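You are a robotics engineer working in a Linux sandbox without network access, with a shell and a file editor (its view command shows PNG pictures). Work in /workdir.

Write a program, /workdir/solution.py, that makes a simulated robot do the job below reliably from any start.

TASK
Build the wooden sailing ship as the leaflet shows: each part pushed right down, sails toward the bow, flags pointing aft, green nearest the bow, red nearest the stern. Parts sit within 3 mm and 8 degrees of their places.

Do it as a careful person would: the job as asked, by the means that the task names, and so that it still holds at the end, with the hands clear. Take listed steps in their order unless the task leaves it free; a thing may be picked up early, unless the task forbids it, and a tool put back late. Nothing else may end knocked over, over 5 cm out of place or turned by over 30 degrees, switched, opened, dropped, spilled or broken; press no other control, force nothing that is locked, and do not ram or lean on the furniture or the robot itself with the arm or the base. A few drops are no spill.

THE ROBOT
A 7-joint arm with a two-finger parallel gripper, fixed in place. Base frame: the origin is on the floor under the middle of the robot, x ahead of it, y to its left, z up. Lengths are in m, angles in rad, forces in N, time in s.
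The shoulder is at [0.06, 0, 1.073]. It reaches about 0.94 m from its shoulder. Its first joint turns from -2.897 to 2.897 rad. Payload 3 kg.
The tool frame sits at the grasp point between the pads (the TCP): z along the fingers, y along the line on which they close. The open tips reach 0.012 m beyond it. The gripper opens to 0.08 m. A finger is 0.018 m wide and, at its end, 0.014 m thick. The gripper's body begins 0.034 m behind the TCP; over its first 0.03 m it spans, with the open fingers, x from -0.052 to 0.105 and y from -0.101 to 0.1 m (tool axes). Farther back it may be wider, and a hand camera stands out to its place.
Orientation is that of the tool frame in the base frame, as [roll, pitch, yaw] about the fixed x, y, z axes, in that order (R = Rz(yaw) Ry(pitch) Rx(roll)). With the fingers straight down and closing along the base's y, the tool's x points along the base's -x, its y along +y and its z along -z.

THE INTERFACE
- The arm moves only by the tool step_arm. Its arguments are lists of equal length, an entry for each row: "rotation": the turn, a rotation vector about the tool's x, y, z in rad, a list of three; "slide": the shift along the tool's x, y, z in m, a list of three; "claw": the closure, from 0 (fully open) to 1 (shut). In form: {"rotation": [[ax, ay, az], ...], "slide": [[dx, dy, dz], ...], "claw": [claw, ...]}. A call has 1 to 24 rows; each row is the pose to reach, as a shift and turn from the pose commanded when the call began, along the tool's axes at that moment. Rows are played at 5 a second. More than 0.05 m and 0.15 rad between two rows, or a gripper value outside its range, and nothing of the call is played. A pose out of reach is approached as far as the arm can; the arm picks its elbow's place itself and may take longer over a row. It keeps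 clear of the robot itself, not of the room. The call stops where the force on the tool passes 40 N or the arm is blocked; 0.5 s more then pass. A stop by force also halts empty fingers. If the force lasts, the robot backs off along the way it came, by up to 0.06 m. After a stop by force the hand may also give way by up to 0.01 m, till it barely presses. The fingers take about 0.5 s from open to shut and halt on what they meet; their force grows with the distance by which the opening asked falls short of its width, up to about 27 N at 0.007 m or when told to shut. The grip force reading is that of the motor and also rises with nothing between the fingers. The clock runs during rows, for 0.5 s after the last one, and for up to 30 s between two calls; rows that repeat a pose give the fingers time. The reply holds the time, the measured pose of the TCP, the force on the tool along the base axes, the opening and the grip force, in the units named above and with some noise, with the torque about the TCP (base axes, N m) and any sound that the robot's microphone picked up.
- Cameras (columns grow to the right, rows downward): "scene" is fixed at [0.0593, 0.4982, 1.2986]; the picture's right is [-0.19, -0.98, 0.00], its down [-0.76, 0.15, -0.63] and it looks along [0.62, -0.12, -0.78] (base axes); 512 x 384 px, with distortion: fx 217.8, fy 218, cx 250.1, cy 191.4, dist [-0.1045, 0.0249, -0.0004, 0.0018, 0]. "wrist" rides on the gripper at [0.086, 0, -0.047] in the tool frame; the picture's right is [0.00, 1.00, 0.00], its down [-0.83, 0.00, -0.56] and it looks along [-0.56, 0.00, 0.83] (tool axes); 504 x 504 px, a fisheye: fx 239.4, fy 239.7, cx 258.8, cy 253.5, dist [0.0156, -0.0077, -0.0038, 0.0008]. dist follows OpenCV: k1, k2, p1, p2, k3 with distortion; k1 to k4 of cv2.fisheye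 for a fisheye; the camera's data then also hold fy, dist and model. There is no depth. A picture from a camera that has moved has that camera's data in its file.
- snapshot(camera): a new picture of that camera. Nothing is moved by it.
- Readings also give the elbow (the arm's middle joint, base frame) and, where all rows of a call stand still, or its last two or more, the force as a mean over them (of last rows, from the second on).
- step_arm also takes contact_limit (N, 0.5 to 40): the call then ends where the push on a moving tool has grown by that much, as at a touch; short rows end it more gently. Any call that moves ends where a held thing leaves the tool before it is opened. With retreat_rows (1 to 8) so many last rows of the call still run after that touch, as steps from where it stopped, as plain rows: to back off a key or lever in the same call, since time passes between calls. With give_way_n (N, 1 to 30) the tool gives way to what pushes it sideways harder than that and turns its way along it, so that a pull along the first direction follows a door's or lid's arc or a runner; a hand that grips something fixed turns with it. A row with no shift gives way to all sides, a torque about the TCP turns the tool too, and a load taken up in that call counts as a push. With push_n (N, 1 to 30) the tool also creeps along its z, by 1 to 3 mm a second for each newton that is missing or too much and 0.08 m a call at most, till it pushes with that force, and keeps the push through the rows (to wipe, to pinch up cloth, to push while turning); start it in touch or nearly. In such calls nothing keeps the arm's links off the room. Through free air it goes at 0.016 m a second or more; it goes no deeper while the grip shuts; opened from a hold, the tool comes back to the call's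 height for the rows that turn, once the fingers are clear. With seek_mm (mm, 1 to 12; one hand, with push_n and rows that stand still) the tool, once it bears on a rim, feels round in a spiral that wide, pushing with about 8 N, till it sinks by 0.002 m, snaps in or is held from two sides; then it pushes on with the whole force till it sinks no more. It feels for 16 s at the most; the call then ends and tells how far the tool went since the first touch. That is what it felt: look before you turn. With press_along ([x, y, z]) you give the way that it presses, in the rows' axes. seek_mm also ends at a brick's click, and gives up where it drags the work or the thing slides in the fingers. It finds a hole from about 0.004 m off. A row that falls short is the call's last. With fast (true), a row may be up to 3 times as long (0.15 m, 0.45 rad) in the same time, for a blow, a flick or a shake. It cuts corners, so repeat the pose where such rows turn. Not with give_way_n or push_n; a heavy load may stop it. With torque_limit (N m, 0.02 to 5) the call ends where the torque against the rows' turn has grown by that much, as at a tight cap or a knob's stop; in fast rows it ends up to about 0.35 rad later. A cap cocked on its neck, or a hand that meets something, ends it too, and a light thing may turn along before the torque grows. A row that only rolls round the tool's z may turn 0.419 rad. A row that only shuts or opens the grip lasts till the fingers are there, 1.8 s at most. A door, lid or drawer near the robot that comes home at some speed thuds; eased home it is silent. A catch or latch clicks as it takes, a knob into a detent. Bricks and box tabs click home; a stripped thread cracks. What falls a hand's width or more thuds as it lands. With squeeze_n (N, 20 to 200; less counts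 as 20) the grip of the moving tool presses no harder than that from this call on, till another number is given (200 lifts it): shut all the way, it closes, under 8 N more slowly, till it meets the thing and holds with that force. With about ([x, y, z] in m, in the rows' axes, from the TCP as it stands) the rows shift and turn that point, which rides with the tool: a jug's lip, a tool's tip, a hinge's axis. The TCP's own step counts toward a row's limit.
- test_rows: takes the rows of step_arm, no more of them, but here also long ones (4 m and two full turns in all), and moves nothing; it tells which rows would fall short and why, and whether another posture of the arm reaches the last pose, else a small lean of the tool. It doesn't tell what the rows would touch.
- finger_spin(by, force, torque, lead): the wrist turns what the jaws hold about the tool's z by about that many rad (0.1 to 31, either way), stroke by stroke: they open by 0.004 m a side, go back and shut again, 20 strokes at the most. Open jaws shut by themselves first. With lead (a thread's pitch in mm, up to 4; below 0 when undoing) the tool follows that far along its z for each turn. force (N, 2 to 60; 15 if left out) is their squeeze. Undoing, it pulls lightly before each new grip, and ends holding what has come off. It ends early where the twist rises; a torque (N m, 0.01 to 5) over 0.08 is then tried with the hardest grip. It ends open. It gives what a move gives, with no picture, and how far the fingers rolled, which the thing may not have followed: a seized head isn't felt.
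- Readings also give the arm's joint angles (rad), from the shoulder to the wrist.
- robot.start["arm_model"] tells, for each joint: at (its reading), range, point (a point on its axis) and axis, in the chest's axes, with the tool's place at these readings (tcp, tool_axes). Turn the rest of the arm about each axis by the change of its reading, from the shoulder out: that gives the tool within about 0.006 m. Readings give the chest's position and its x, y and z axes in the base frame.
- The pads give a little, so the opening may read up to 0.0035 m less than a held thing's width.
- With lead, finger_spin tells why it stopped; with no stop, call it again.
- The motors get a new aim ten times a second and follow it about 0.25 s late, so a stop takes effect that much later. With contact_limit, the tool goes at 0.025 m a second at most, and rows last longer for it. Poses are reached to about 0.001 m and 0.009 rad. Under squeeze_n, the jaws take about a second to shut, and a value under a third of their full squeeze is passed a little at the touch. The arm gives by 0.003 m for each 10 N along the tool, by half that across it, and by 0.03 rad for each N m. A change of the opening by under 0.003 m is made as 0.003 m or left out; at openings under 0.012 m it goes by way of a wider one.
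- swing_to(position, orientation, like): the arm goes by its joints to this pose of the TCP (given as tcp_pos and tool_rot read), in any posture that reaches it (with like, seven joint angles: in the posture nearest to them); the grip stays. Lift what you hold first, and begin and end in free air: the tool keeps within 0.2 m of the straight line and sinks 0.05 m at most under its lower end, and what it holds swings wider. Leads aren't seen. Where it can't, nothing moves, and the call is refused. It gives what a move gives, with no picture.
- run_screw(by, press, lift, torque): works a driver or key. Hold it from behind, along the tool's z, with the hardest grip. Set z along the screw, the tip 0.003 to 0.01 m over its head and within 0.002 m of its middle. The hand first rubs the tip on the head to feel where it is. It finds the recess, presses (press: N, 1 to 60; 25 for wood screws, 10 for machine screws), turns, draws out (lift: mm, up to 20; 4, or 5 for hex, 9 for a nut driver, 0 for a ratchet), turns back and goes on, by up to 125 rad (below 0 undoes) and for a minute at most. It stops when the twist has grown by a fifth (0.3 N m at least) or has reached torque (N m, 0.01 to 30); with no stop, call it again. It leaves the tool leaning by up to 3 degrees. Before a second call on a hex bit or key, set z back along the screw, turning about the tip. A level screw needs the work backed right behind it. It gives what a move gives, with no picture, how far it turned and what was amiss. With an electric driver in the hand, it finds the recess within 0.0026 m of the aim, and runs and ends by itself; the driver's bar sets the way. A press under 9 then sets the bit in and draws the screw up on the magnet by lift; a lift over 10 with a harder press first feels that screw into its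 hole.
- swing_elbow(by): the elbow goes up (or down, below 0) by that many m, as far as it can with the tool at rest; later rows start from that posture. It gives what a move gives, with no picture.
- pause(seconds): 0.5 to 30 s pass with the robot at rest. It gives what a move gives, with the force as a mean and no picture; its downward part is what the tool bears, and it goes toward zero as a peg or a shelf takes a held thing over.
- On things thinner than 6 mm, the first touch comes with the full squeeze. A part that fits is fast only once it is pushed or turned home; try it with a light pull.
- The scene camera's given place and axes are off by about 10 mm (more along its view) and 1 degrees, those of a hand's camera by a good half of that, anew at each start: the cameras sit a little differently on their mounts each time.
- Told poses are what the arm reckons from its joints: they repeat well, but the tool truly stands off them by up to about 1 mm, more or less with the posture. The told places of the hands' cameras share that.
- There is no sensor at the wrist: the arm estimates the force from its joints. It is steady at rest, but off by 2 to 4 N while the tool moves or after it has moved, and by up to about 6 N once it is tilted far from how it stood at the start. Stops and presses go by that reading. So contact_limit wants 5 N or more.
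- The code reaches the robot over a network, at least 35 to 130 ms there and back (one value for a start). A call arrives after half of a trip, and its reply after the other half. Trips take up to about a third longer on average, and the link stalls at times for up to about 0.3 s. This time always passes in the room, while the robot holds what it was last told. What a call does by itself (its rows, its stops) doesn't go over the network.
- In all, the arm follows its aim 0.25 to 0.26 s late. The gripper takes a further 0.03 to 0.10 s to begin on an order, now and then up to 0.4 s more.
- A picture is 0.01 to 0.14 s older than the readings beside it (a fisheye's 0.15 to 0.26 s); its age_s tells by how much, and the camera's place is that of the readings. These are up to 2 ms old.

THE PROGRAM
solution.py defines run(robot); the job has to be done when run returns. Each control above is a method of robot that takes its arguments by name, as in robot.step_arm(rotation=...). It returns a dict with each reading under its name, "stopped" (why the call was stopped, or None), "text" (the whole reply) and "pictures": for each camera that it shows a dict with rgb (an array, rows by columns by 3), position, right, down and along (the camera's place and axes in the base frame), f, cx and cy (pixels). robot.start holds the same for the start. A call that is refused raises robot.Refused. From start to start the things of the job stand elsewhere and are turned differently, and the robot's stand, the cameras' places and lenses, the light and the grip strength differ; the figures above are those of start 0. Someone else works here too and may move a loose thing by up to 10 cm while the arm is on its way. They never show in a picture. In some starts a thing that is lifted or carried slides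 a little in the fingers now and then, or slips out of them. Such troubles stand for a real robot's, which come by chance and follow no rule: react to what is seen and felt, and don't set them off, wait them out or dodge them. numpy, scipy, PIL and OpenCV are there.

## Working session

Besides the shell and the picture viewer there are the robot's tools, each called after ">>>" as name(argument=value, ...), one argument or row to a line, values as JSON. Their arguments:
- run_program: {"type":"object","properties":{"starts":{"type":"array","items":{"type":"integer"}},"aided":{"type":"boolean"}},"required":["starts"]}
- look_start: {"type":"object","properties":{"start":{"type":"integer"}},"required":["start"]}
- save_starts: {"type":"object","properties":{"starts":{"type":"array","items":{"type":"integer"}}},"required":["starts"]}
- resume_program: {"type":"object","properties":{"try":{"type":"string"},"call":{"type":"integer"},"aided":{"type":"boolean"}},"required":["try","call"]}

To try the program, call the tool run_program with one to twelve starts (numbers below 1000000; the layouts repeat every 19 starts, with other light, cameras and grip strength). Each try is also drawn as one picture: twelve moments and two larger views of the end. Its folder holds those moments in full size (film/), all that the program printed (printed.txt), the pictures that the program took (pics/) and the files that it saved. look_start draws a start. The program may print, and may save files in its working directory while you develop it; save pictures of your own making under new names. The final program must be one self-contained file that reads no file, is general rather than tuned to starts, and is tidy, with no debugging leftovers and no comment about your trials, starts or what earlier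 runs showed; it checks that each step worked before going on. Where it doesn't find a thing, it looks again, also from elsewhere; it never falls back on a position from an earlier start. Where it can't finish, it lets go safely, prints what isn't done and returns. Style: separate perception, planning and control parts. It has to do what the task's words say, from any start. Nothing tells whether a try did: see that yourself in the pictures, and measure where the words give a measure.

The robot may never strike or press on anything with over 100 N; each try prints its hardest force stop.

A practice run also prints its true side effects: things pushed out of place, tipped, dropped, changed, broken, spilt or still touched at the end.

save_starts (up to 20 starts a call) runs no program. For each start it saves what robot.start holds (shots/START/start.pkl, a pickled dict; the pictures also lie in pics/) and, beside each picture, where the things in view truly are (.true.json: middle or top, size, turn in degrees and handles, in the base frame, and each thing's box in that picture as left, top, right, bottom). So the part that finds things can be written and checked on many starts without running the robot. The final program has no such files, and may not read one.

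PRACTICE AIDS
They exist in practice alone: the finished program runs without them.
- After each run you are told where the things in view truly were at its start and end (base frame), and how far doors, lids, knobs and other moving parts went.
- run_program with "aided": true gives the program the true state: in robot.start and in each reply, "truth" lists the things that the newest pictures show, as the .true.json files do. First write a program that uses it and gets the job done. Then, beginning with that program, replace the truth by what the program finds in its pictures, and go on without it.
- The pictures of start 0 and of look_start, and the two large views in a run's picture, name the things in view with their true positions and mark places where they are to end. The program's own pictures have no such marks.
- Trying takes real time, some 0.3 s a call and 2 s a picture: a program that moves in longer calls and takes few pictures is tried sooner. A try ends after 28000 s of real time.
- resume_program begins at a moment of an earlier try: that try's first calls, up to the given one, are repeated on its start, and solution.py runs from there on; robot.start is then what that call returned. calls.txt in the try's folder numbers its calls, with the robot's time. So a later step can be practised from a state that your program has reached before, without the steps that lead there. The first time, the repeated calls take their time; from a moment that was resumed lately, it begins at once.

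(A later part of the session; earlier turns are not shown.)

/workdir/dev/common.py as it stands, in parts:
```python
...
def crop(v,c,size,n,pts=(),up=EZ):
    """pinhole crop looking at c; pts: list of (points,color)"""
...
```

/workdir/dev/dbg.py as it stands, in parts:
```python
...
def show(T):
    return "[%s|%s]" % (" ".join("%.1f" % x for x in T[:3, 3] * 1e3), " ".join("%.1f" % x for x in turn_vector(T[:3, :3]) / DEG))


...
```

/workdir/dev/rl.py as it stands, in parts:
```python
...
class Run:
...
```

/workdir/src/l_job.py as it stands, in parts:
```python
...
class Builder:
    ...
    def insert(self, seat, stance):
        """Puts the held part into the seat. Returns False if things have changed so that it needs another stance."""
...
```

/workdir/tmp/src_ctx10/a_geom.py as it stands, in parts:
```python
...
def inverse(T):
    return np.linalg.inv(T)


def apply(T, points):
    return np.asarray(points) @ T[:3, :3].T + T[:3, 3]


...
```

```bash
cd /workdir; python dev/lg.py 28 190 600 735 | cut -c1-190; cat dev/rl.py; ls runs/028_start190 | head -20
```

```text
== 028_start190 ['1302/478 checkpoint cpu 1244 mem 279/460'] bow, small sail in the middle, small sail at the stern, green flag, yellow flag, red flag 
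603/225 SEATED cannon to port
603/225 sits cannon@679,432 0.51 2 [0.3 -0.4 -0.9|0.3 0 -0.2] T(1 -1 0) y0 t0/0
603/225 MOVE short mast@465,675 -> short mast bow direct 0.2 w8 tilt 0
607/227 seen 0.54 [1.2 1.1 1.0|0.1 -0.1 6.7] T(2 1 1) y-1 t0/0
610/228 again 0.59 [0.1 0.1 -0.4|0 -0.1 1.4]
613/229 again 0.61 [-0.2 0.2 -0.2|0.1 0 0.2]
615/230 pinch 0.88 open 7.6 1 [0 0.8 -0.2|0.1 0 0.1]
618/231 held 0.87 square [0.5 0.1 0.6|0.2 -0.4 0] T(2 1 1) y-0 t0/0
619/231 DROP short mast [516.5 602.2 963.1|146.5 -85.9 -13.3]
621/231 TROUBLE dropped for practice
621/231 search [0.5165 0.6022 0.9632]
633/237 sits cannon@679,433 0.52 4 [0.3 -0.1 -0.4|-1.1 -0.1 1.7] T(1 -2 0) y0 t0/0
633/237 sits cannon@642,389 0.63 2 [-0.2 0.1 0.1|-0.1 -1.7 0.9] T(2 -1 0) y0 t0/0
633/237 sits helm@513,536 0.31 4 [-0.9 0 -0.2|0.3 2.0 0.9] T(2 -0 0) y-180 t0/0
633/237 sits lifeboat@584,475 0.57 4 [0.7 -1.1 -0.2|-2.4 -0.6 -0.6] T(3 -1 -0) y179 t0/0
633/237 found ['short mast a-92 r0@621,616'] lacking []
633/237 MOVE short mast@442,720 -> short mast bow direct 0.7 w8 tilt 18
637/239 seen 0.65 [1.0 1.1 1.2|0.2 -0.1 4.1] T(2 -0 0) y-0 t0/0
640/240 again 0.67 [-0.3 0.2 -0.7|0 -0.1 0.2]
643/241 again 0.68 [-0.1 0 -0.2|0 0 1.0]
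645/242 pinch 0.66 open 7.3 1 [0.4 1.2 -0.1|0.3 -0.3 1.1]
648/243 held 0.93 square [1.9 0.1 -0.1|-0.1 -0.1 0] T(3 -3 -3) y1 t0/0
652/245 base 0.68 [0.5 -1.1 1.2|0 0 0.1] held 0.89 T(1 -3 -1) y0 t0/0
655/246 base 0.67 [0.7 -1.1 1.2|0 0 0.1] held 0.80 T(1 -3 -2) y1 t0/0
659/246 press 6 short 15.3 [0.5 0. ] [-0.1 -0.4] [-0.1 -0.2] [ 0.1 -0.1] [-1.0, -0.3, 0.2]
662/247 base 0.66 [0.7 -1.2 1.3|0 0 0] held 0.84 T(1 -4 -1) y0 t0/0
666/247 press 6 short 15.2 [ 0.9 -0.3] [0.3 0.1] [0.2 0.1] [0.5 0.3] [-1.6, -0.3, 1.3]
669/248 base 0.66 [0.8 -1.2 1.2|0 0 0.1] held 0.79 T(0 -3 -1) y0 t0/0
673/248 press 6 short 15.6 [0.3 0.3] [ 0.1 -0.2] [ 0.1 -0.2] [ 0.4 -0.3] [-1.1, 0.2, 0.8]
676/249 base 0.66 [0.8 -1.2 1.2|0 0 0.1] held 0.78 T(0 -3 -2) y0 t1/0
680/249 press 6 short 15.3 [ 0.2 -0.3] [ 0.1 -0.1] [ 0.3 -0.2] [0.3 0.2] [-1.7, 0.1, 0.7]
683/250 base 0.66 [0.7 -1.2 1.3|0 0 0.1] held 0.78 T(0 -4 -2) y0 t0/0
687/250 press 6 short 15.2 [0.8 0.2] [-0.2 -0.6] [-1.2 -0.1] [-0.2 -0.6] [-1.7, -0.4, 1.7]
690/251 base 0.67 [0.7 -1.2 1.3|0 0 0.1] held 0.80 T(0 -4 -2) y0 t1/0
694/251 press 6 short 15.4 [ 0.6 -0.4] [-0.3 -0.3] [-0.5 -0.2] [-0.5 -0.3] [-2.0, -1.4, 1.9]
697/252 base 0.66 [0.8 -1.2 1.4|0 0 0.1] held 0.82 T(0 -3 -2) y-0 t1/0
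701/252 press 6 short 15.2 [ 0.2 -0.9] [-0.2 -0.3] [-0.2 -0.2] [ 0. -0.3] [-1.2, -0.3, 1.8]
704/253 base 0.66 [0.7 -1.2 1.3|0 0 0.1] held 0.81 T(-0 -3 -2) y-0 t1/0
708/253 press 6 short 15.4 [0.1 0. ] [0.4 0.3] [ 0.3 -0.8] [-0.5 -0.6] [-0.4, 0.5, -0.3]
710/253 TROUBLE the part does not go in
713/254 hull 0.69 False [-2.0 -1.9 0|0 0 -0.4]
723/256 laid short mast a10 r9@614,229 0.13 [-16.0 4.3 -9.7|14.5 4.3 -63.9] T?
723/256 search [0.59465203 0.21948527 0.796 ]
735/262 sits cannon@678,432 0.48 2 [-0.5 0.6 0.7|0.1 0.5 0.5] T(2 -1 0) y0 t0/0
735/262 sits cannon@641,389 0.47 4 [-0.3 0.6 -0.6|1.8 -0.1 0.4] T(3 -1 0) y0 t0/0
735/262 sits lifeboat@583,475 0.70 2 [0 -1.9 0|-2.0 -0.7 -2.2] T(4 -1 -0) y179 t0/0
735/262 found ['short mast a90 r0@649,220'] lacking []
735/262 MOVE long mast@420,763 -> long mast middle direct 1.0 w8 tilt 18
from common import *
import os
def rdir(run,start=None): return glob.glob(f'/workdir/runs/{run:03d}_start{"*" if start is None else start}')[0]
class Run:
    def __init__(s,run,start=None):
        s.dir=rdir(run,start); s.d=pickle.load(open(s.dir+'/state.pkl','rb'))
        s.files=sorted(glob.glob(f'{s.dir}/pics/*_wrist.png'),key=lambda f:int(f.split('/')[-1].split('_')[0]))
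        s.files=s.files[len(s.files)-max(len(s.files)-1,0):]
        s.states=s.d['states']; View.mount_error=s.states[0]['mount_error']
    def v(s,p):
        "p as in the log (1-based: the picture just taken)"
        m=s.d['pics'][p-1]; v=View(vw.load(s.files[p-1]),m['tool'],m['opening']); v.truth=m['truth']; v.meta=m; return v
    def state(s,call): return [x for x in s.states if x['call']<=call][-1]
    def scene(s,call):
        st=s.state(call); sc=Scene(); kinds={k.name:k for k in RACKS+PARTS+[LEAFLET]}
        sc.bench,sc.hull,sc.failures=st['bench'],Thing(HULL,st['hull']),st['failures']
        sc.add([Thing(kinds[n],p) for n,p in st['things']]); sc.clutter=st['clutter']
        sc.seated.update({seat:Thing(seat.kind,st['seated'][seat.name]) for seats in STEPS for seat in seats if seat.name in st['seated']})
        return sc
SEATS={s.name:s for seats in STEPS for s in seats}
calls.txt
film
film.png
log.txt
pics
printed.txt
solution.py
state.pkl
```

```bash
cd /workdir; cat src/k_look.py src/e3_track.py
```

```text
# =============================================================================
# Control: going places and looking
# =============================================================================

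class Scout:
    """Takes the hand over the things on the bench, and keeps the scene up to date with what the camera shows."""

    def __init__(self, arm, kin, scene):
        self.arm, self.kin, self.scene = arm, kin, scene
        self.rng = np.random.default_rng(0)
        self.hold = None
        self.suspects = []  # places near which a thing has gone missing

    def travel(self, goal):
        """Takes the hand to the goal, or as near above it as is safe; tells whether that is within reach."""
        arm, obstacles = self.arm, self.scene.obstacles(more=self.scene.as_seated(self.scene.ever_filled))
        for _ in range(3):
            poses = route(self.kin, obstacles, arm.aim, arm.joints, goal, self.hold and self.hold.body())
            if poses is None:
                return False
            try:
                if gap(poses[0], arm.aim)[0] > 2 * MM:
                    arm.move(poses[0])
                if self.kin.elbow_sag(arm.joints) > 0.02:
                    log("  elbow", arm.joints)  #DBG
                    arm.raise_elbow()
                arm.follow(poses, arm.FAST)
                return True
            except FellShort:
                log("  untangle", arm.joints)  #DBG
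                arm.raise_elbow()
        return False

    def look(self):
        view = self.arm.look()
        if self.hold:
            self.hold.follow(view)
        return view

    def tour(self, goals):
        return [self.look() for goal in goals if self.travel(goal)]

    def camera_at(self, eye, yaw, dip):
        """The tool's pose in which the camera is at the eye and looks toward yaw, down by dip."""
        along, right = level(yaw) * np.cos(dip) - EZ * np.sin(dip), level(yaw + np.pi / 2)
        return pose(np.array([right, np.cross(along, right), along]).T, eye) @ inverse(self.arm.mount)

    def within_reach(self, eye, reach=0.68):
        outward = (eye - self.kin.shoulder) * (1, 1, 0)
        return eye - unit(outward) * max(0, np.linalg.norm(outward) - reach)

    def both_sides(self, tool):
        """Views from either side of a pose of the tool, or from the pose itself where those are out of reach."""
        side = 0.04 * unit(tool[:3, 1] * (1, 1, 0))
        side *= np.sign((self.arm.tool[:3, 3] - tool[:3, 3]) @ side) or 1
        views = self.tour([shifted(tool, side), shifted(tool, -side)])
        return views if len(views) == 2 else views + self.tour([tool])

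    def aimed_at(self, centre, eye, yaw):
        """The tool's pose for a view of the centre from the eye, or from as near to there as the arm reaches."""
        eyes = [self.within_reach(eye, reach) for reach in np.arange(0.72, 0.45, -0.03)]
        dips = [np.arctan2(eye[2] - BENCH_Z, (centre - eye) @ level(yaw)) for eye in eyes]
        tools = [self.camera_at(eye, yaw, np.clip(dip, 48 * DEG, 80 * DEG)) for eye, dip in zip(eyes, dips)]
        return tools[self.kin.solve(tools, margin=0.2)[1].argmax()]

    def around(self, centre, height=0.21):
        """Views of a place from all sides."""
        yaw = heading(centre - self.kin.shoulder)
        places = [(-0.14, 0), (-0.05, 0.12), (0.08, 0.08), (0, 0), (0.08, -0.08), (-0.05, -0.12)]
        return self.tour(self.aimed_at(centre, (*centre[:2], BENCH_Z + height) + turn(EZ * yaw) @ (x, y, 0), yaw) for x, y in places)

    def overview(self, angles):
        """Views from high above, in these directions from the robot."""
        angles = sorted(angles, reverse=heading(self.arm.tool[:3, 3]) > np.mean(angles))
        return self.tour(self.camera_at(0.42 * level(angle) + 1.13 * EZ, angle, 68 * DEG) for angle in angles)

    def find_ship(self):
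        """Finds the bench and the hull, and from the hull how the camera sits on the hand."""
        scene = self.scene
        for angles in ((0, 40, 80), (100, 60, 20, -20), (-40, 10, 50, 120)):
            views = self.overview(np.multiply(angles, DEG))
            scene.bench = find_bench(views, self.rng)
            scene.hull = find_hull(views, scene.bench, self.rng)
            if scene.hull:
                along, across, _ = apply(inverse(scene.bench), scene.hull.pose[:3, 3])
                scene.fixtures = [Thing(LEAFLET, scene.bench @ pose(None, (along + x, across + 0.11, 0))) for x in (-0.2, 0.2)]
                View.mount_error = np.eye(4)
                support = calibrate_on(scene.hull, self.tour(self.hull_viewpoints()), self.rng)
                log("hull %.2f" % support, show(scene.hull.pose), show(View.mount_error))  #DBG
                if support > 0.6:
                    return
        raise Stuck("the hull was not found")

    def hull_viewpoints(self):
        for yaw, dip, x in ((-90, 65, -0.03), (-45, 75, 0.02), (0, 56, -0.03), (0, 80, 0.04), (45, 75, -0.07), (90, 65, 0), (135, 60, 0), (180, 55, 0)):
            yaw, dip = heading(self.scene.bench[:3, 1]) + yaw * DEG, dip * DEG
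            eye = apply(self.scene.hull.pose, (x, 0, 0.076)) - 0.19 * (level(yaw) * np.cos(dip) - EZ * np.sin(dip))
            yield self.camera_at(eye, yaw, dip)

    def sweep(self, shift=0.0):
        """Views of the whole work place, in three rows along the bench."""
        bench = self.scene.bench
        middle, facing = apply(inverse(bench), self.scene.hull.middle)[0], heading(bench[:3, 1])
        places = middle + shift + np.linspace(0.48, -0.48, 7) * (np.sign(apply(inverse(bench), self.arm.tool[:3, 3])[0] - middle) or 1)
        goals = []
        for across, height, dip in ((0.26, 0.28, 66), (0.11, 0.28, 66), (-0.04, 0.23, 56)):
            for eye in (self.within_reach(apply(bench, (along, across, height))) for along in places):
                goals.append(self.camera_at(eye, facing + np.clip(heading(eye) - facing, -0.5, 0.5) / 2, dip * DEG))
            places = places[::-1]
        return self.tour(goals)

    def survey(self):
        """Finds everything on the bench."""
        scene = self.scene
        self.find_ship()
        views = self.sweep()
        self.follow_ship(nearest_views(views, scene.hull.middle, 4))
        leaflet = find_leaflet(views, scene.bench, scene.hull, self.rng)
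        scene.fixtures = [leaflet] if leaflet else scene.fixtures
        volume = self.discover(views, apply(scene.bench, (apply(inverse(scene.bench), scene.hull.middle)[0], 0.26, 0)), (0.66, 0.33))
        scene.clutter = find_clutter(volume, scene.things)

    def discover(self, views, centre, reach, on_deck=False):
        """Looks for the things that are lacking, so far to either side of the centre, along and across the bench."""
        scene = self.scene
        middle = apply(inverse(scene.bench), centre)[:2]
        low, high = np.maximum(middle - reach, (-9, -0.066)), np.maximum(middle + reach, (-9, 0.1))
        volume = Volume(scene.bench, (*low, 0), (*high, 0.3 if on_deck else 0.15), views, [] if on_deck else scene.ship)
        for thing in scene.things:
            volume.erase(thing)
        found = find_things(volume, scene.lacking(), views, scene.things, self.rng)
        for thing in found:
            if thing.kind in PARTS:
                thing.pose = squared(thing.kind, refitted(thing, nearest_views(views, thing.middle, 6), scene.things + found).pose)
        scene.add(found)
        log("found", [desc(t) for t in found] if len(found) < 5 else len(found), "lacking", [k.name for k in scene.lacking()])  #DBG
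        return volume

    def search(self, centre):
        """Looks round a place for what has been moved or has fallen."""
        log("search", centre)  #DBG
        views = self.around(centre)
        self.audit(views, centre)
        if np.linalg.norm((self.scene.hull.middle - centre)[:2]) < 0.3 and self.follow_ship(views):
            self.audit_seats(views)
        self.suspects = [place for place in self.suspects if np.linalg.norm((place - centre)[:2]) > 0.06]
        for on_deck in (False, True):
            if self.scene.lacking() and (not on_deck or self.scene.hull.clearance(np.array([[*centre[:2], BENCH_Z + 0.05]]))[0] < 0.12):
                self.discover(views, centre, (0.18, 0.18), on_deck)

    def search_suspects(self):
        for _ in range(len(self.suspects)):
            if self.suspects:
                self.search(self.suspects.pop())

    def search_everywhere(self):
        scene = self.scene
        views = self.sweep(self.rng.uniform(-0.08, 0.08))
        self.audit(views, scene.hull.middle, np.inf)
        self.follow_ship(nearest_views(views, scene.hull.middle, 4))
        self.audit_seats(views)
        self.discover(views, apply(scene.bench, (apply(inverse(scene.bench), scene.hull.middle)[0], 0.26, 0)), (0.7, 0.33))

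    def lose(self, thing):
        self.scene.remove(thing)
        self.suspects.append(thing.middle)

    def screens(self, view, thing):
        """Whatever may hide the thing in the view."""
        return [other for other in self.scene.things if other is not thing] + ([self.hold.body(view.tool)] if self.hold else [])

    def clear_views(self, thing, views, share=0.7):
        return [view for view in nearest_views(views, thing.middle, 4) if np.linalg.norm(view.eye - thing.middle) < 0.33
                and share_in_view(thing, view, neighbours(thing, self.screens(view, thing), 0.12)) > share]

    def sighting(self, thing, views, spread=(2 * MM,) * 3 + (0.05,) * 3, reaches=(5, 3, 2)):
        """The thing as the views show it near where it is believed to be."""
        return settle(Thing(thing.kind, thing.pose), views, self.screens(views[-1], thing), reaches, spread)

    def audit(self, views, centre, reach=0.22):
        """Checks that the things near a place are still where they were; tells whether they all are."""
        present = np.linalg.norm((self.scene.hull.middle - centre)[:2]) > reach + 0.1 or self.follow_ship(views, False)
        for thing in self.scene.loose + self.scene.fixtures:
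            if thing.kind is not LEAFLET and np.linalg.norm((thing.middle - centre)[:2]) < reach and (clear := self.clear_views(thing, views)):
                merit = self.sighting(thing, clear).merit
                if merit < 0.35: log("  audit", desc(thing), "%.2f" % merit, len(clear), "%.2f" % np.linalg.norm(clear[0].eye - thing.middle))  #DBG
                if merit < 0.15:
                    self.lose(thing)
                    present = False
        return present

    def sits(self, part, views):
        """Whether the views agree with a part of the ship being in its place."""
        seen = self.sighting(part, views)
        apart, angle = gap(seen.pose, part.pose)
        log("  sits", desc(part), "%.2f" % seen.merit, len(views), show(inverse(part.pose) @ seen.pose), off_truth(part))  #DBG
        return seen.merit > 0.13 and (seen.merit < 0.5 or apart < 7 * MM and angle < 12 * DEG)

    def audit_seats(self, views):
        """Checks which seats are filled, as far as the views show them. What bears a part that sits must sit too."""
        scene, bearing, seats = self.scene, set(), list(itertools.chain(*STEPS))
        for seat in filter(scene.seated.get, seats[::-1]):
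            part = scene.seated[seat]
            clear = [] if seat in bearing else self.clear_views(part, views)
            if seat in bearing or len(clear) > 1 and self.sits(part, clear):
                bearing.add(seat.base)
            elif len(clear) > 1:
                log("UNSEAT", seat.name)  #DBG
                scene.unseat(seat)
                self.suspects.append(part.middle)
        for seat in seats:
            if seat not in scene.seated and scene.lacking()[seat.kind] and (seat.base is None or seat.base in scene.seated):
                for part in (Thing(seat.kind, scene.hull.pose @ T) for T in seat.poses):
                    least = 0.35 if seat in scene.ever_filled else 0.55
                    if (clear := self.clear_views(part, views, 0.4)) and self.sighting(part, clear).merit > least and self.sits(part, clear):
                        scene.fill(seat, part)
                        break

    def follow_ship(self, views, closely=True):
        """Tells whether the ship is still where it was, and finds it anew if not. Close views also refine its pose."""
        scene = self.scene
        views = [view for view in views if share_in_view(scene.hull, view, []) > 0.4]
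        if not views:
            return True
        hull = self.sighting(scene.hull, views, (2 * MM,) * 3 + (0.02,) * 3)
        apart, angle = gap(hull.pose, scene.hull.pose)
        if hull.merit < 0.45 or apart > 2 * MM: log("  hull %.2f" % hull.merit, closely, show(inverse(scene.hull.pose) @ hull.pose))  #DBG
        if hull.merit < 0.3 or apart > 6 * MM:
            return self.find_ship_again()
        if closely:
            scene.move_ship(hull.pose)
        return True

    def find_ship_again(self):
        """Looks for the ship from high above; tells whether it has stayed where it was."""
        scene, before = self.scene, self.scene.hull.pose
        views = self.overview(heading(scene.hull.middle) + np.array([-25, 0, 25]) * DEG)
        rough = find_hull(views, scene.bench, self.rng, before)
        tried = []
        for start in [before] + [rough.pose] * bool(rough):
            for _ in range(2):
                scene.move_ship(start)
                tried.append(self.sighting(scene.hull, views, (0.01,) * 3 + (0.05,) * 3, (8, 5, 3, 2)))
                start = tried[-1].pose
        hull = max(tried, key=lambda thing: thing.merit)
        log("  hull again", ["%.2f" % t.merit for t in tried], show(inverse(before) @ hull.pose))  #DBG
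        scene.move_ship(hull.pose if hull.merit > 0.35 else before)
        if hull.merit <= 0.35:
            raise Trouble("the hull is not to be seen")
        apart, angle = gap(hull.pose, before)
        return apart < 6 * MM and angle < 2 * DEG


# =============================================================================
# Perception: keeping track of things that are known
# =============================================================================

def share_in_view(body, view, others):
    points = body.skin[:80]
    shown = view.shows(points)
    for other in others:
        shown &= ~other.hides(view.eye, points)
    return shown.mean()


def at_rest(thing):
    """The nearest pose in which the part can stay on the bench or in a rack, or None if there is none near."""
    slots = {place[2] for rack in RACKS for kind, place in rack.slots if kind is thing.kind}
    rests = [T for T, _ in thing.kind.rests] + [pose(None, EZ * height * MM) for height in slots]
    poses = [at_rest_about(thing.pose, rest, thing.kind.centre) for rest in rests]
    misfits = [max(apart / (5 * MM), angle / (9 * DEG)) for apart, angle in (gap(at, thing.pose) for at in poses)]
    return poses[np.argmin(misfits)] if min(misfits) < 1 else None


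def refitted(thing, views, others, rng=None):
    """The part as the views show it, at rest if that fits them. With rng, other turns and places nearby are tried too."""
    others = [other for other in others if other is not thing]
    best = settle(Thing(thing.kind, thing.pose), views, others, spread=(3 * MM,) * 3 + (0.08,) * 3)
    if rng:
        variant = best_variant(thing, views, others, rng, 2 if best.merit > 0.55 else 12)
        best = variant if variant.merit > best.merit + 0.03 else best
    if (rest := at_rest(best)) is not None:
        resting = settle(Thing(thing.kind, rest), views, others, (3, 2), (2 * MM, 2 * MM, 0.5 * MM, 0.003, 0.003, 0.1))
        best = resting if resting.merit > best.merit - 0.05 else best
    return best


class Hold:
    """A part between the pads; at is its pose in the tool's frame.

    One picture hardly tells how far away a part is. Its outline is therefore traced while its pose is known,
    and later pictures are only compared with that.
    """

    def __init__(self, thing, view):
        self.kind, self.opening, self.at = thing.kind, view.opening, inverse(view.tool) @ thing.pose
        self.merits, self.sure = [], False
        self.trace(view)

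    @property
    def grasp(self):
        return Grasps([inverse(self.at)], [self.opening + 0.5 * MM], [0.0])

    @property
    def square(self):
        """Whether the part is known to lie flat between the pads."""
        return self.sure and any(gap(at, self.at)[1] < 4 * DEG for at in self.pinched(self.kind.pinches))

    def body(self, tool=np.eye(4)):
        return Thing(self.kind, tool @ self.at)

    def pinched(self, pinches):
        """The poses that the part takes if the pads come to lie flat on one of the pinches."""
        for block, axis in blocks(pinches):
            side, middle = self.at[:3, axis] * np.sign(self.at[1, axis]), block.mean(1)
            if side[1] > 0.6 and abs(np.ptp(block[axis]) - self.opening - MM) < 2 * MM:
                flat = nudged(self.at, np.r_[0, 0, 0, turn_vector(aligning(side, EY))], apply(self.at, middle))
                yield shifted(flat, -EY * apply(flat, middle))

    def trace(self, view):
        body = self.body(view.tool)
        match = EdgeMatch(view, body, [], 2)
        world, gradient, offset, weight = match.terms(1.2)
        plain = weight > 0.4 * match.weight
        world += gradient * (offset / np.sum(gradient ** 2, 1))[:, None]
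        self.points, self.tangents = apply(inverse(body.pose), world[plain]), match.tangents[plain]

    def traced_edges(self, view, body, _):
        shown = view.shows(apply(body.pose, self.points))
        return self.points[shown], self.tangents[shown]

    def tracked(self, at, view, spread, frame, reaches=(3, 2)):
        """The part with its traced outline fitted to the view, beginning at this pose between the pads."""
        thing = Thing(self.kind, view.tool @ at)
        thing.merit = fit(thing, [view], [], reaches, spread, view.tool @ frame, self.traced_edges)
        return thing

    def pinch(self, view, others):
        """Finds how the part came to lie as the fingers shut."""
        self.opening = view.opening
        flat = list(self.pinched(self.kind.pinches))
        seen = [self.tracked(at, view, (0.7 * MM, 0.5 * MM, 0.7 * MM, 0.003, 0.02, 0.003), np.eye(4))
                for at in flat if gap(at, self.at)[1] < 8 * DEG]
        if not seen or seen[0].merit < 0.45:
            seen = [settle(Thing(self.kind, view.tool @ at), [view], others, spread=(MM, MM, MM, 0.05, 0.05, 0.1), frame=view.tool)
                    for at in (*flat, *self.pinched(self.kind.ends), self.at)]
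        best = max(seen, key=lambda thing: thing.merit)
        log("  pinch %.2f open %.1f" % (best.merit, self.opening / MM), len(seen), show(inverse(view.tool) @ best.pose @ inverse(self.at)))  #DBG
        self.at, self.sure = inverse(view.tool) @ best.pose, best.merit > 0.45
        self.trace(view)

    def follow(self, view):
        """Looks whether the part has slid or turned between the pads."""
        down = unit(-view.tool[2, :3] * (1, 0, 1))
        frame, spread = pose(aligning(EZ, down)), (0.5 * MM, 0.1 * MM, 3 * MM, 0.001, 0.1, 0.001)
        stayed = self.tracked(self.at, view, (1e-6,) * 6, frame, (2,))
        slid = self.tracked(self.at, view, spread, frame)
        if slid.merit < 0.7:
            step = 3 * MM / (self.kind.shape.radius + np.linalg.norm(self.body().middle))
            starts = [nudged(self.at, np.r_[down * way * MM, EY * angle], np.zeros(3))
                      for way in range(-6, 13, 3) for angle in np.r_[-np.arange(step, 0.4, step), np.arange(0, 0.4, step)]]
            tried = sorted((self.tracked(at, view, spread, frame, (4,)) for at in starts), key=lambda thing: -thing.merit)
            tried = [self.tracked(inverse(view.tool) @ thing.pose, view, spread, frame) for thing in tried[:4]]
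            slid = max(slid, *tried, key=lambda thing: thing.merit - 8 * gap(thing.pose, stayed.pose)[0] - 0.3 * gap(thing.pose, stayed.pose)[1])
        if slid.merit > max(1.3 * stayed.merit, 0.3) + 0.1:
            log("  SLID %.2f %.2f" % (stayed.merit, slid.merit), show(inverse(view.tool) @ slid.pose @ inverse(self.at)), off_truth(slid))  #DBG
            self.at = inverse(view.tool) @ slid.pose
        self.merits.append(max(stayed.merit, slid.merit))
```

```bash
cd /workdir; cat dev/common.py; cat dev/dbg*.py 2>/dev/null | head -120; ls dev tmp | head -120
```

```text
import pickle,glob,sys,time,json
sys.path.insert(0,'/workdir/dev')
for f in ['a_geom','b_shape','b2_parts','b3_kinds','c_cam','d_fit','e_find','e2_room','e3_track','f_kin','g_grasp','h_plan','i_moves']:
    if glob.glob(f'/workdir/src/{f}.py'): exec(compile(open(f'/workdir/src/{f}.py').read(),f'/workdir/src/{f}.py','exec'))
import view as vw
CAM=pose(Rotation.from_matrix(np.array([[0,1,0],[-0.8275,0,-0.5615],[-0.5615,0,0.8275]]).T).as_matrix(),(0.086,0,-0.047))
def loadv(run,start):
    d=pickle.load(open(f'/workdir/runs/{run:03d}_start{start}/views.pkl','rb')); out=[]
    for x in d['views']:
        v=View(x['pic'],x['tool'],x['opening']); v.tag=x['tag']; v.truth=x.get('truth'); v.joints=x['joints']; out.append(v)
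    return out
def loadp(run):
    out=[]
    for p in vw.pics(run)[1:]:
        v=View(p,None,0.08); v.tool=v.told@inverse(CAM); out.append(v)
    return out
def truths(V):
    seen={}
    for v in V:
        for t in v.truth or []: seen[(t['name'],tuple(t['centre']))]=t
    return list(seen.values())
def ortho(v,T,w,h,res):
    a,b=np.meshgrid((np.arange(int(w/res))+.5)*res-w/2,h/2-(np.arange(int(h/res))+.5)*res)
    uv=v.project(apply(T,np.stack([a,b,0*a],-1))).astype(np.float32)
    return cv2.remap(v.rgb,uv,None,cv2.INTER_CUBIC)
def crop(v,c,size,n,pts=(),up=EZ):
    """pinhole crop looking at c; pts: list of (points,color)"""
    e=v.camera[:3,3]; a=unit(c-e); r=unit(np.cross(a,up if abs(a@up)<0.995 else v.camera[:3,1])); u=np.cross(r,a)
    im=vw.bright(ortho(v,pose(np.array([r,u,-a]).T,c),size,size,size/n*0.9999)).copy(); D=np.linalg.norm(c-e)
    for P,col in pts:
        Q=P-e; k=D/(Q@a)*n/size
        for x,y in zip(Q@r*k+n/2-.5,-(Q@u)*k+n/2-.5):
            if abs(x)<1e4 and abs(y)<1e4: cv2.circle(im,(int(x*16),int(y*16)),12,col,-1,cv2.LINE_AA,4)
    return im
def overlay(v,bodies,c,size,n,col=(0,0,255)):
    return crop(v,c,size,n,[(apply(b.pose,visible_edges(v,b,bodies)[0]),col) for b in bodies])
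def shape_fit(make,par,free,items,reaches=(4,3,2,2,1.5),mount=False,spread=None,lam=1.0):
    """items: list of [pose, views, others]; refines par[free] and poses"""
    for reach in reaches:
        sh=make(par); D=[]
        for k in free:
            p2=dict(par); p2[k]+=1e-3; s2=make(p2)
            D.append((s2.edge_points-sh.edge_points)/1e-3 if s2.edge_points.shape==sh.edge_points.shape else 0*sh.edge_points)
        D=np.array(D).reshape(len(free),-1,3) if free else np.zeros((0,len(sh.edge_points),3)); tree=cKDTree(sh.edge_points); n=len(free)+6*len(items)+6
        sp=spread if spread is not None else [.01]*3+[.2]*3
        A=np.diag([lam]*len(free)+list(1/np.square(sp))*len(items)+([1e4]*3+[1e3]*3 if mount else [1e16]*6)); b=np.zeros(n); st=[0,0,0]
        bodies=[Body(sh,it[0]) for it in items]
        for i,(B,it) in enumerate(zip(bodies,items)):
            for v in it[1]:
                m=EdgeMatch(v,B,it[2],reach)
                if not len(m.points): continue
                w,g,o,wt=m.terms(reach*0.6); idx=tree.query(m.points)[1]
                J=np.zeros((len(w),n)); J[:,:len(free)]=np.einsum('knc,nc->nk',D[:,idx],g@B.pose[:3,:3])
                J[:,len(free)+6*i:len(free)+6*i+6]=twist_jacobian(w,g,B.middle); cam=v.camera
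                J[:,-6:]=-twist_jacobian(apply(inverse(cam),w),g@cam[:3,:3],0)
                A+=(J.T*wt)@J; b+=(J.T*wt)@o; st[0]+=(wt*o*o).sum(); st[1]+=wt.sum(); st[2]+=m.weight.sum()
        x=np.linalg.solve(A,b)
        for k,d in zip(free,x): par[k]+=d
        for i,(B,it) in enumerate(zip(bodies,items)): it[0]=nudged(B.pose,x[len(free)+6*i:len(free)+6*i+6],B.middle)
        View.mount_error=View.mount_error@pose(turn(x[-3:]),x[-6:-3])
    sd=np.sqrt(np.diag(np.linalg.inv(A)))
    print('rms %.2f support %.2f'%(np.sqrt(st[0]/st[1]),st[1]/st[2]),' '.join('%s=%.2f(%.2f)'%(k,par[k],s) for k,s in zip(free,sd)))
def show(T): return str((T[:3,3]*1e3).round(2))+' '+str((Rotation.from_matrix(T[:3,:3]).as_euler('xyz')/DEG).round(2))
def tagged(V,t): return [v for v in V if v.tag==t]
def grid(im,T0,res,step=0.01,w=None):
    h,w=im.shape[:2]; im=im.copy()
    for k in range(-60,61):
        x=int(w/2+(k*step-T0[0])/res); y=int(h/2-(k*step-T0[1])/res)
        if 0<=x<w: cv2.line(im,(x,0),(x,h),(0,0,255) if k else (255,0,0),1); cv2.putText(im,str(int(round(k*step*1000))),(x+2,10),0,0.35,(0,0,0))
        if 0<=y<h: cv2.line(im,(0,y),(w,y),(0,0,255) if k else (255,0,0),1); cv2.putText(im,str(int(round(k*step*1000))),(2,y-2),0,0.35,(0,0,0))
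    return im
def og(v,T,c,w,h,res,step=0.01):
    im=vw.bright(ortho(v,T@pose(None,(*c,0)),w,h,res)); return cv2.addWeighted(im,0.75,grid(im,c,res,step),0.25,0)
def upright_at(x,y,yaw,z=0.74): return pose(turn(EZ*yaw*DEG),(x,y,z))
XZ=pose(np.array([EX,EZ,-EY]).T); YZ=pose(np.array([EY,EZ,EX]).T)

import resource, os, pickle, time, traceback
np.set_printoptions(suppress=True, linewidth=200)
DEV = dict(film=True, calls=0, pics=[], truth=[], states=[], clock=0.0, file=open("log.txt", "w"))


def show(T):
    return "[%s|%s]" % (" ".join("%.1f" % x for x in T[:3, 3] * 1e3), " ".join("%.1f" % x for x in turn_vector(T[:3, :3]) / DEG))


def log(*words):
    print("%4.0f c%d p%d" % (DEV["clock"], DEV["calls"], len(DEV["pics"])), *words, file=DEV["file"], flush=True)


def desc(f):
    a, r = np.degrees(np.arctan2(-f.pose[2, 0], f.pose[2, 2])), np.degrees(np.arcsin(np.clip(f.pose[2, 1], -1, 1)))
    return f.kind.name + ("" if abs(a) + abs(r) < 8 else " a%d r%d" % (a, r)) + "@%.0f,%.0f" % tuple(f.middle[:2] * 1e3)


def sound(reply):
    DEV["clock"] = reply.get("time_s", DEV["clock"])
    for line in reply["text"].split("\n"):
        if any(w in line for w in ("sound", "heard", "short", "thud", "click")):
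            log("  SAYS", line[:200])


def keep(arm, reply):
    DEV["truth"] = reply.get("truth") or []
    DEV["pics"].append(dict(call=DEV["calls"], tool=arm.tool, opening=arm.opening, truth=DEV["truth"], joints=arm.joints))


def off_truth(thing):
    same = [t for t in DEV["truth"] if thing.kind.name in t["name"]]
    if not same:
        return ""
    t = min(same, key=lambda t: np.linalg.norm(thing.middle - t["centre"]))
    if np.linalg.norm(thing.middle - t["centre"]) > 0.04:
        return "T?"
    return "T(%s) y%.0f t%s/%.0f" % (" ".join("%.0f" % x for x in (np.array(t["centre"]) - thing.middle) * 1e3), (t["yaw"] - heading(thing.pose[:3, 0]) / DEG + 180) % 360 - 180, t["tilt"], np.arccos(min(1, thing.pose[2, 2])) / DEG)


class Counted:
    def __init__(self, robot):
        self.robot, self.start, self.Refused = robot, robot.start, robot.Refused

    def __getattr__(self, name):
        def call(**kw):
            reply = getattr(self.robot, name)(**kw)
            DEV["calls"] += 1
            return reply
        return call


def checkpoint(b):
    sc = b.scene
    if sc.hull is None:
        return
    pack = lambda things: [(t.kind.name, t.pose) for t in things]
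    DEV["states"].append(dict(call=DEV["calls"], bench=sc.bench, hull=sc.hull.pose, things=pack(sc.fixtures + sc.loose), clutter=sc.clutter, failures=list(sc.failures),
                              seated={s.name: t.pose for s, t in sc.seated.items()}, mount_error=View.mount_error, mount=b.arm.mount, aim=b.arm.aim, closure=b.arm.closure,
                              suspects=list(b.scout.suspects), holding=bool(b.scout.hold)))
    pickle.dump(dict(states=DEV["states"], pics=DEV["pics"], start=DEV["start"]), open("state.pkl", "wb"))
    DEV.setdefault("t0", os.path.getmtime("state.pkl"))
    if os.path.getmtime("state.pkl") - DEV["t0"] > 60 * LIMIT and not DEV.get("over"):
        DEV["over"] = True
        raise Stuck("the practice time is over")


import fcntl


def gated(function):
    def call(*a, **k):
        while True:
            for n in range(3):
                f = open("/tmp/gate%d" % n, "w")
                try:
                    fcntl.flock(f, fcntl.LOCK_EX | fcntl.LOCK_NB)
                except OSError:
                    f.close()
                    continue
                try:
                    return function(*a, **k)
                finally:
                    f.close()
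            import select
            select.select([], [], [], 2)
    return call


Scout.discover = gated(Scout.discover)


def resume(b):
    if RESUME is None:
        return False
    s, sc = RESUME["state"], b.scene
    kinds = {k.name: k for k in RACKS + PARTS + [LEAFLET]}
    sc.bench, sc.hull, sc.failures = s["bench"], Thing(HULL, s["hull"]), s["failures"]
    sc.add([Thing(kinds[n], p) for n, p in s["things"]])
    sc.clutter = s["clutter"]
    sc.seated.update({seat: Thing(seat.kind, s["seated"][seat.name]) for seats in STEPS for seat in seats if seat.name in s["seated"]})
    sc.ever_filled.update(sc.seated)
    View.mount_error, b.arm.mount, b.arm.aim, b.arm.closure, b.scout.suspects = s["mount_error"], s["mount"], s["aim"], s["closure"], s["suspects"]
    return True


real_run = run


def run(robot):
    robot = Counted(robot)
    if RESUME is not None:
        robot.start = {**RESUME["start"], **{k: v for k, v in robot.start.items() if k != "pictures"}, "arm_model": RESUME["start"]["arm_model"]}
        DEV["calls"] = RESUME["state"]["call"]
    DEV["start"] = {k: v for k, v in robot.start.items() if k != "pictures"}
    DEV["start"]["pictures"] = {"wrist": {k: v for k, v in robot.start["pictures"]["wrist"].items() if k != "rgb"}}
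    log(os.getcwd(), os.cpu_count(), os.path.exists("/workdir/src"))
    try:
dev:
base.py
both.sh
build.py
cal.pkl
common.py
data.py
dbg.py
e1.py
e2.py
e3.py
e4.py
e5.py
e6.py
ed.py
hist.py
lg.py
m2.py
m_drop.py
m_hull.py
m_parts.py
m_sails.py
m_untangle.py
near.py
ps.py
rl.py
room.pkl
sets.pkl
show_found.py
t.py
t_find.py
t_kin.py
t_plan.py
view.py
why.py

tmp:
a.pkl
a.png
a.png.pkl
b.pkl
b.png
b.png.pkl
clutter_0.pkl
clutter_1.pkl
clutter_10.pkl
clutter_11.pkl
clutter_12.pkl
clutter_13.pkl
clutter_14.pkl
clutter_15.pkl
clutter_16.pkl
clutter_17.pkl
clutter_18.pkl
clutter_2.pkl
clutter_3.pkl
clutter_4.pkl
clutter_5.pkl
clutter_6.pkl
clutter_7.pkl
clutter_8.pkl
clutter_9.pkl
col.npy
e1.py
e2.py
e3.py
e4.py
e5.py
e6.py
e7.py
f9.pkl
fail_1.pkl
fail_26.pkl
fail_33.pkl
find.log
found_0.pkl
found_1.pkl
found_10.pkl
found_11.pkl
found_12.pkl
found_13.pkl
found_14.pkl
found_15.pkl
found_16.pkl
found_17.pkl
found_18.pkl
found_2.pkl
found_3.pkl
found_4.pkl
found_5.pkl
found_6.pkl
found_7.pkl
found_8.pkl
found_9.pkl
m.py
m0.png
m12.png
m18.png
m6.png
o1
o1.txt
o2
o2.txt
p
p1.txt
p2.txt
plan_all.txt
plan_all2.txt
plan_syn.txt
q1.py
q10.py
q11.py
q12.py
q13.py
q2.py
q20.py
q21.py
q3.py
q4.py
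q5.py
```

```bash
cd /workdir; cat > tmp/s1.py <<'E'
import sys; sys.path.insert(0,'/workdir/dev')
from rl import *
r=Run(28,190); ims=[]
for p in (239,240,241,242,243,245,246):
    v=r.v(p); T=[t for t in v.truth if 'short mast' in t['name']]
    t=min(T,key=lambda t:np.linalg.norm(np.array(t['centre'])-v.tool[:3,3]))
    print(p,t['centre'],t['tilt'],t['yaw'],(apply(inverse(v.tool),np.array(t['centre']))*1e3).round(1),v.opening)
    if p in(241,242,243,246): ims.append(crop(v,apply(v.tool,(0.01,0,0.04)),0.16,400))
cv2.imwrite('tmp/a.png',np.hstack(ims)[...,::-1])
E
OMP_NUM_THREADS=1 python tmp/s1.py
```

```text
239 [0.446, 0.719, 0.803] 0 -64.0 [ 38.9  -4.9 109.8] 0.0799
240 [0.446, 0.719, 0.803] 0 -64.0 [27.8 -3.5 78.9] 0.017
241 [0.446, 0.719, 0.803] 0 -64.0 [17.8 -3.  44.5] 0.017
242 [0.446, 0.717, 0.803] 0 -63.0 [20.9 -1.4 47.2] 0.0073
243 [0.446, 0.716, 0.839] 0 -63.0 [21.  -1.3 47.7] 0.0073
245 [0.728, 0.351, 0.899] 0 -130.0 [18.9 -2.5 46.7] 0.0073
246 [0.697, 0.375, 0.874] 0 -129.0 [19.  -2.6 47.3] 0.0073
```

View /workdir/tmp/a.png

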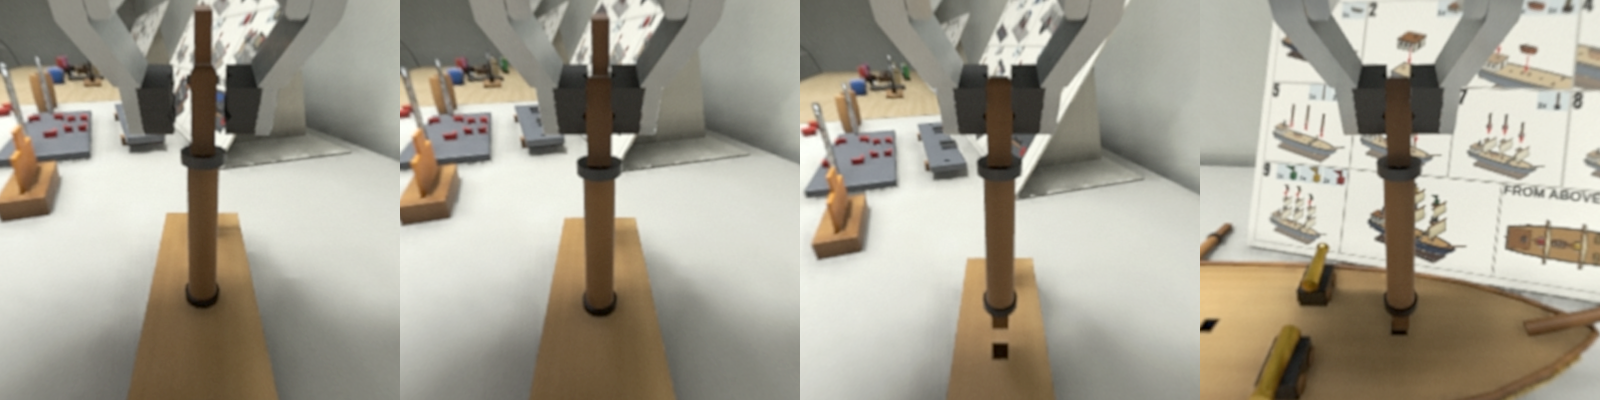

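```bash
cd /workdir; cat >> tmp/s1.py <<'E'
for p in (240,241,242,243): print(p,r.v(p).meta['call'],show(r.v(p).tool),np.round(r.v(p).meta['joints'],3))
print(show(inverse(r.v(241).tool)@r.v(242).tool))
E
OMP_NUM_THREADS=1 python tmp/s1.py | tail -5; sed -n '639,648p' runs/028_start190/calls.txt | cut -c1-250; cat src/j_arm.py
```

```text
240 640 [442.32 719.51 886.62] [179.73  17.97 -63.97] [ 0.867  1.04   0.293  1.012  0.021  0.944 -1.038]
241 643 [441.95 720.46 850.8 ] [180.    18.08 -63.86] [ 0.873  1.098  0.291  1.005  0.016  0.89  -1.051]
242 645 [442.4  721.01 854.42] [-179.9    18.15  -63.85] [ 0.873  1.094  0.291  1.004  0.016  0.894 -1.049]
243 648 [442.54 720.06 890.83] [-179.97   18.09  -63.84] [ 0.864  1.033  0.298  1.019  0.016  0.939 -1.037]
[-1.41 -0.65 -3.35] [ 0.1  -0.07 -0.01]
639 914.4 s step_arm
640 914.5 s snapshot
641 916.8 s step_arm
642 917.8 s step_arm
643 917.8 s snapshot
644 919.4 s step_arm
645 919.5 s snapshot
646 921.3 s step_arm
647 922.6 s step_arm
648 922.7 s snapshot


# =============================================================================
# Control: the arm
# =============================================================================

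class Trouble(Exception):
    """Something did not go as planned."""


class FellShort(Trouble):
    """The arm did not come to where it was sent."""


class Stuck(Exception):
    """The job cannot be finished."""


class Arm:
    """Moves the tool. Rows count from the commanded pose, which is therefore kept track of as aim."""

    FULL_OPENING = 0.08
    FAST, STEADY, GENTLE, SLOW = 0.045, 0.02, 0.01, 0.005  # lengths of rows

    def __init__(self, robot):
        self.robot = robot
        self.read(robot.start)
        self.aim, self.closure = self.tool, 1 - min(self.opening / self.FULL_OPENING, 1)
        self.mount = inverse(self.tool) @ camera_pose(robot.start["pictures"]["wrist"])
        self.loaded = False

    def read(self, reply):
        self.tool = pose(Rotation.from_euler("xyz", reply["tool_rot"]).as_matrix(), reply["tcp_pos"])
        self.joints, self.opening = np.array(reply["joint angles"]), reply["gripper_width"]
        self.force = np.linalg.norm(reply["force"])
        self.reply = reply  #DBG

    def order(self, control, **arguments):
        try:
            reply = control(**arguments)
        except self.robot.Refused as refusal:
            raise Trouble("the robot refused a move") from refusal
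        self.read(reply)
        sound(reply)  #DBG
        return reply

    def play(self, poses, **options):
        """Goes through the poses; tells whether it came to the last one without being stopped."""
        for first in range(0, len(poses), 20):
            some = np.array(poses[first:first + 20])
            rows = inverse(self.aim) @ some
            reply = self.order(self.robot.step_arm, rotation=turn_vector(rows[:, :3, :3]).tolist(), slide=rows[:, :3, 3].tolist(),
                               claw=[self.closure] * len(rows), **options)
            if reply["stopped"] and "as much as was asked" not in reply["stopped"]: log("STOP", reply["stopped"], show(self.tool))  #DBG
            short = "out of reach" in reply["text"]
            self.aim = self.tool if reply["stopped"] or short else some[-1]
            if self.loaded and self.empty:
                self.loaded = False
                raise Trouble("the part slipped out of the fingers")
            if short and self.misses(10 * MM, poses[-1]):
                raise FellShort("the arm fell short")
            if reply["stopped"] or short:
                return not reply["stopped"]
        return True

    @property
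    def empty(self):
        return self.opening < 0.4 * MM

    def rows(self, poses, step):
        """Evenly spaced rows from the commanded pose through these poses."""
        poses = [self.aim, *poses]
        times = np.cumsum([0] + [max(apart / step, angle / 0.135) + 1e-6 for apart, angle in map(gap, poses, poses[1:])])
        places = np.interp(np.linspace(0, times[-1], int(times[-1]) + 2)[1:], times, np.arange(len(poses)))
        return [between(poses[k], poses[k + 1], place - k) for place in places for k in [min(int(place), len(poses) - 2)]]

    def follow(self, poses, step):
        """Moves through free air along the poses and comes to rest."""
        if not self.play(self.rows(poses, step) + [poses[-1]] * (2 if step > self.STEADY else 1)):
            raise Trouble("the arm was stopped on its way")
        if self.misses(3 * MM) and self.force > 10:
            log("BLOCKED", show(inverse(self.aim) @ self.tool), self.joints, self.reply["force"])  #DBG
            self.play(self.rows([shifted(self.tool, 0.02 * EZ)], self.GENTLE))
            raise Trouble("the hand met something")
        if self.misses(6 * MM):
            log("  lag", show(inverse(self.aim) @ self.tool))  #DBG
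            self.play([self.aim] * 3)
        if self.misses(3 * MM):
            if self.misses(5 * MM): log("SHORT", show(inverse(self.aim) @ self.tool), self.joints, self.reply["force"])  #DBG
            far, self.aim = self.misses(10 * MM), self.tool
            if far:
                raise FellShort("the arm fell short")

    def misses(self, limit, goal=None):
        apart, angle = gap(self.aim if goal is None else goal, self.tool)
        return max(apart, 0.12 * angle) > limit

    def corrected(self, goal):
        """The pose to command so that the tool truly comes to a goal nearby."""
        return goal @ inverse(self.tool) @ self.aim

    def move(self, goal, step=STEADY):
        self.follow([self.corrected(goal)], step)

    def feel(self, poses, force, step=SLOW):
        """Moves slowly through the poses, but stops where it meets this force; tells whether it came to the last."""
        return self.play(self.rows([self.corrected(at) for at in poses], step), contact_limit=force)

    def creep(self, goal):
        """Moves in among things, where it should touch nothing."""
        if not self.feel([goal], 9, self.STEADY) and gap(self.tool, goal)[0] > 2 * MM:
            log("TOUCH", show(inverse(goal) @ self.tool), self.joints, self.reply["force"])  #DBG
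            self.move(shifted(self.tool, 0.01 * EZ), self.GENTLE)
            raise Trouble("something is in the way")

    def ease_off(self):
        """Stops pushing."""
        self.play([self.tool] * 2)

    def set_opening(self, width):
        """The fingers go to this width with the next move."""
        self.closure = 1 - min(width / self.FULL_OPENING, 1)

    def open(self, width):
        self.loaded = False
        self.set_opening(width)
        self.play([self.aim] * 2)

    def shut(self):
        self.set_opening(0)
        self.play([self.aim] * 3)

    def raise_elbow(self):
        self.order(self.robot.swing_elbow, by=0.2)
        self.aim = self.tool

    def look(self):
        reply = self.robot.snapshot(camera="wrist")
        picture = reply["pictures"]["wrist"]
        self.tool = camera_pose(picture) @ inverse(self.mount)
        keep(self, reply)  #DBG
        return View(picture, self.tool, self.opening)
```

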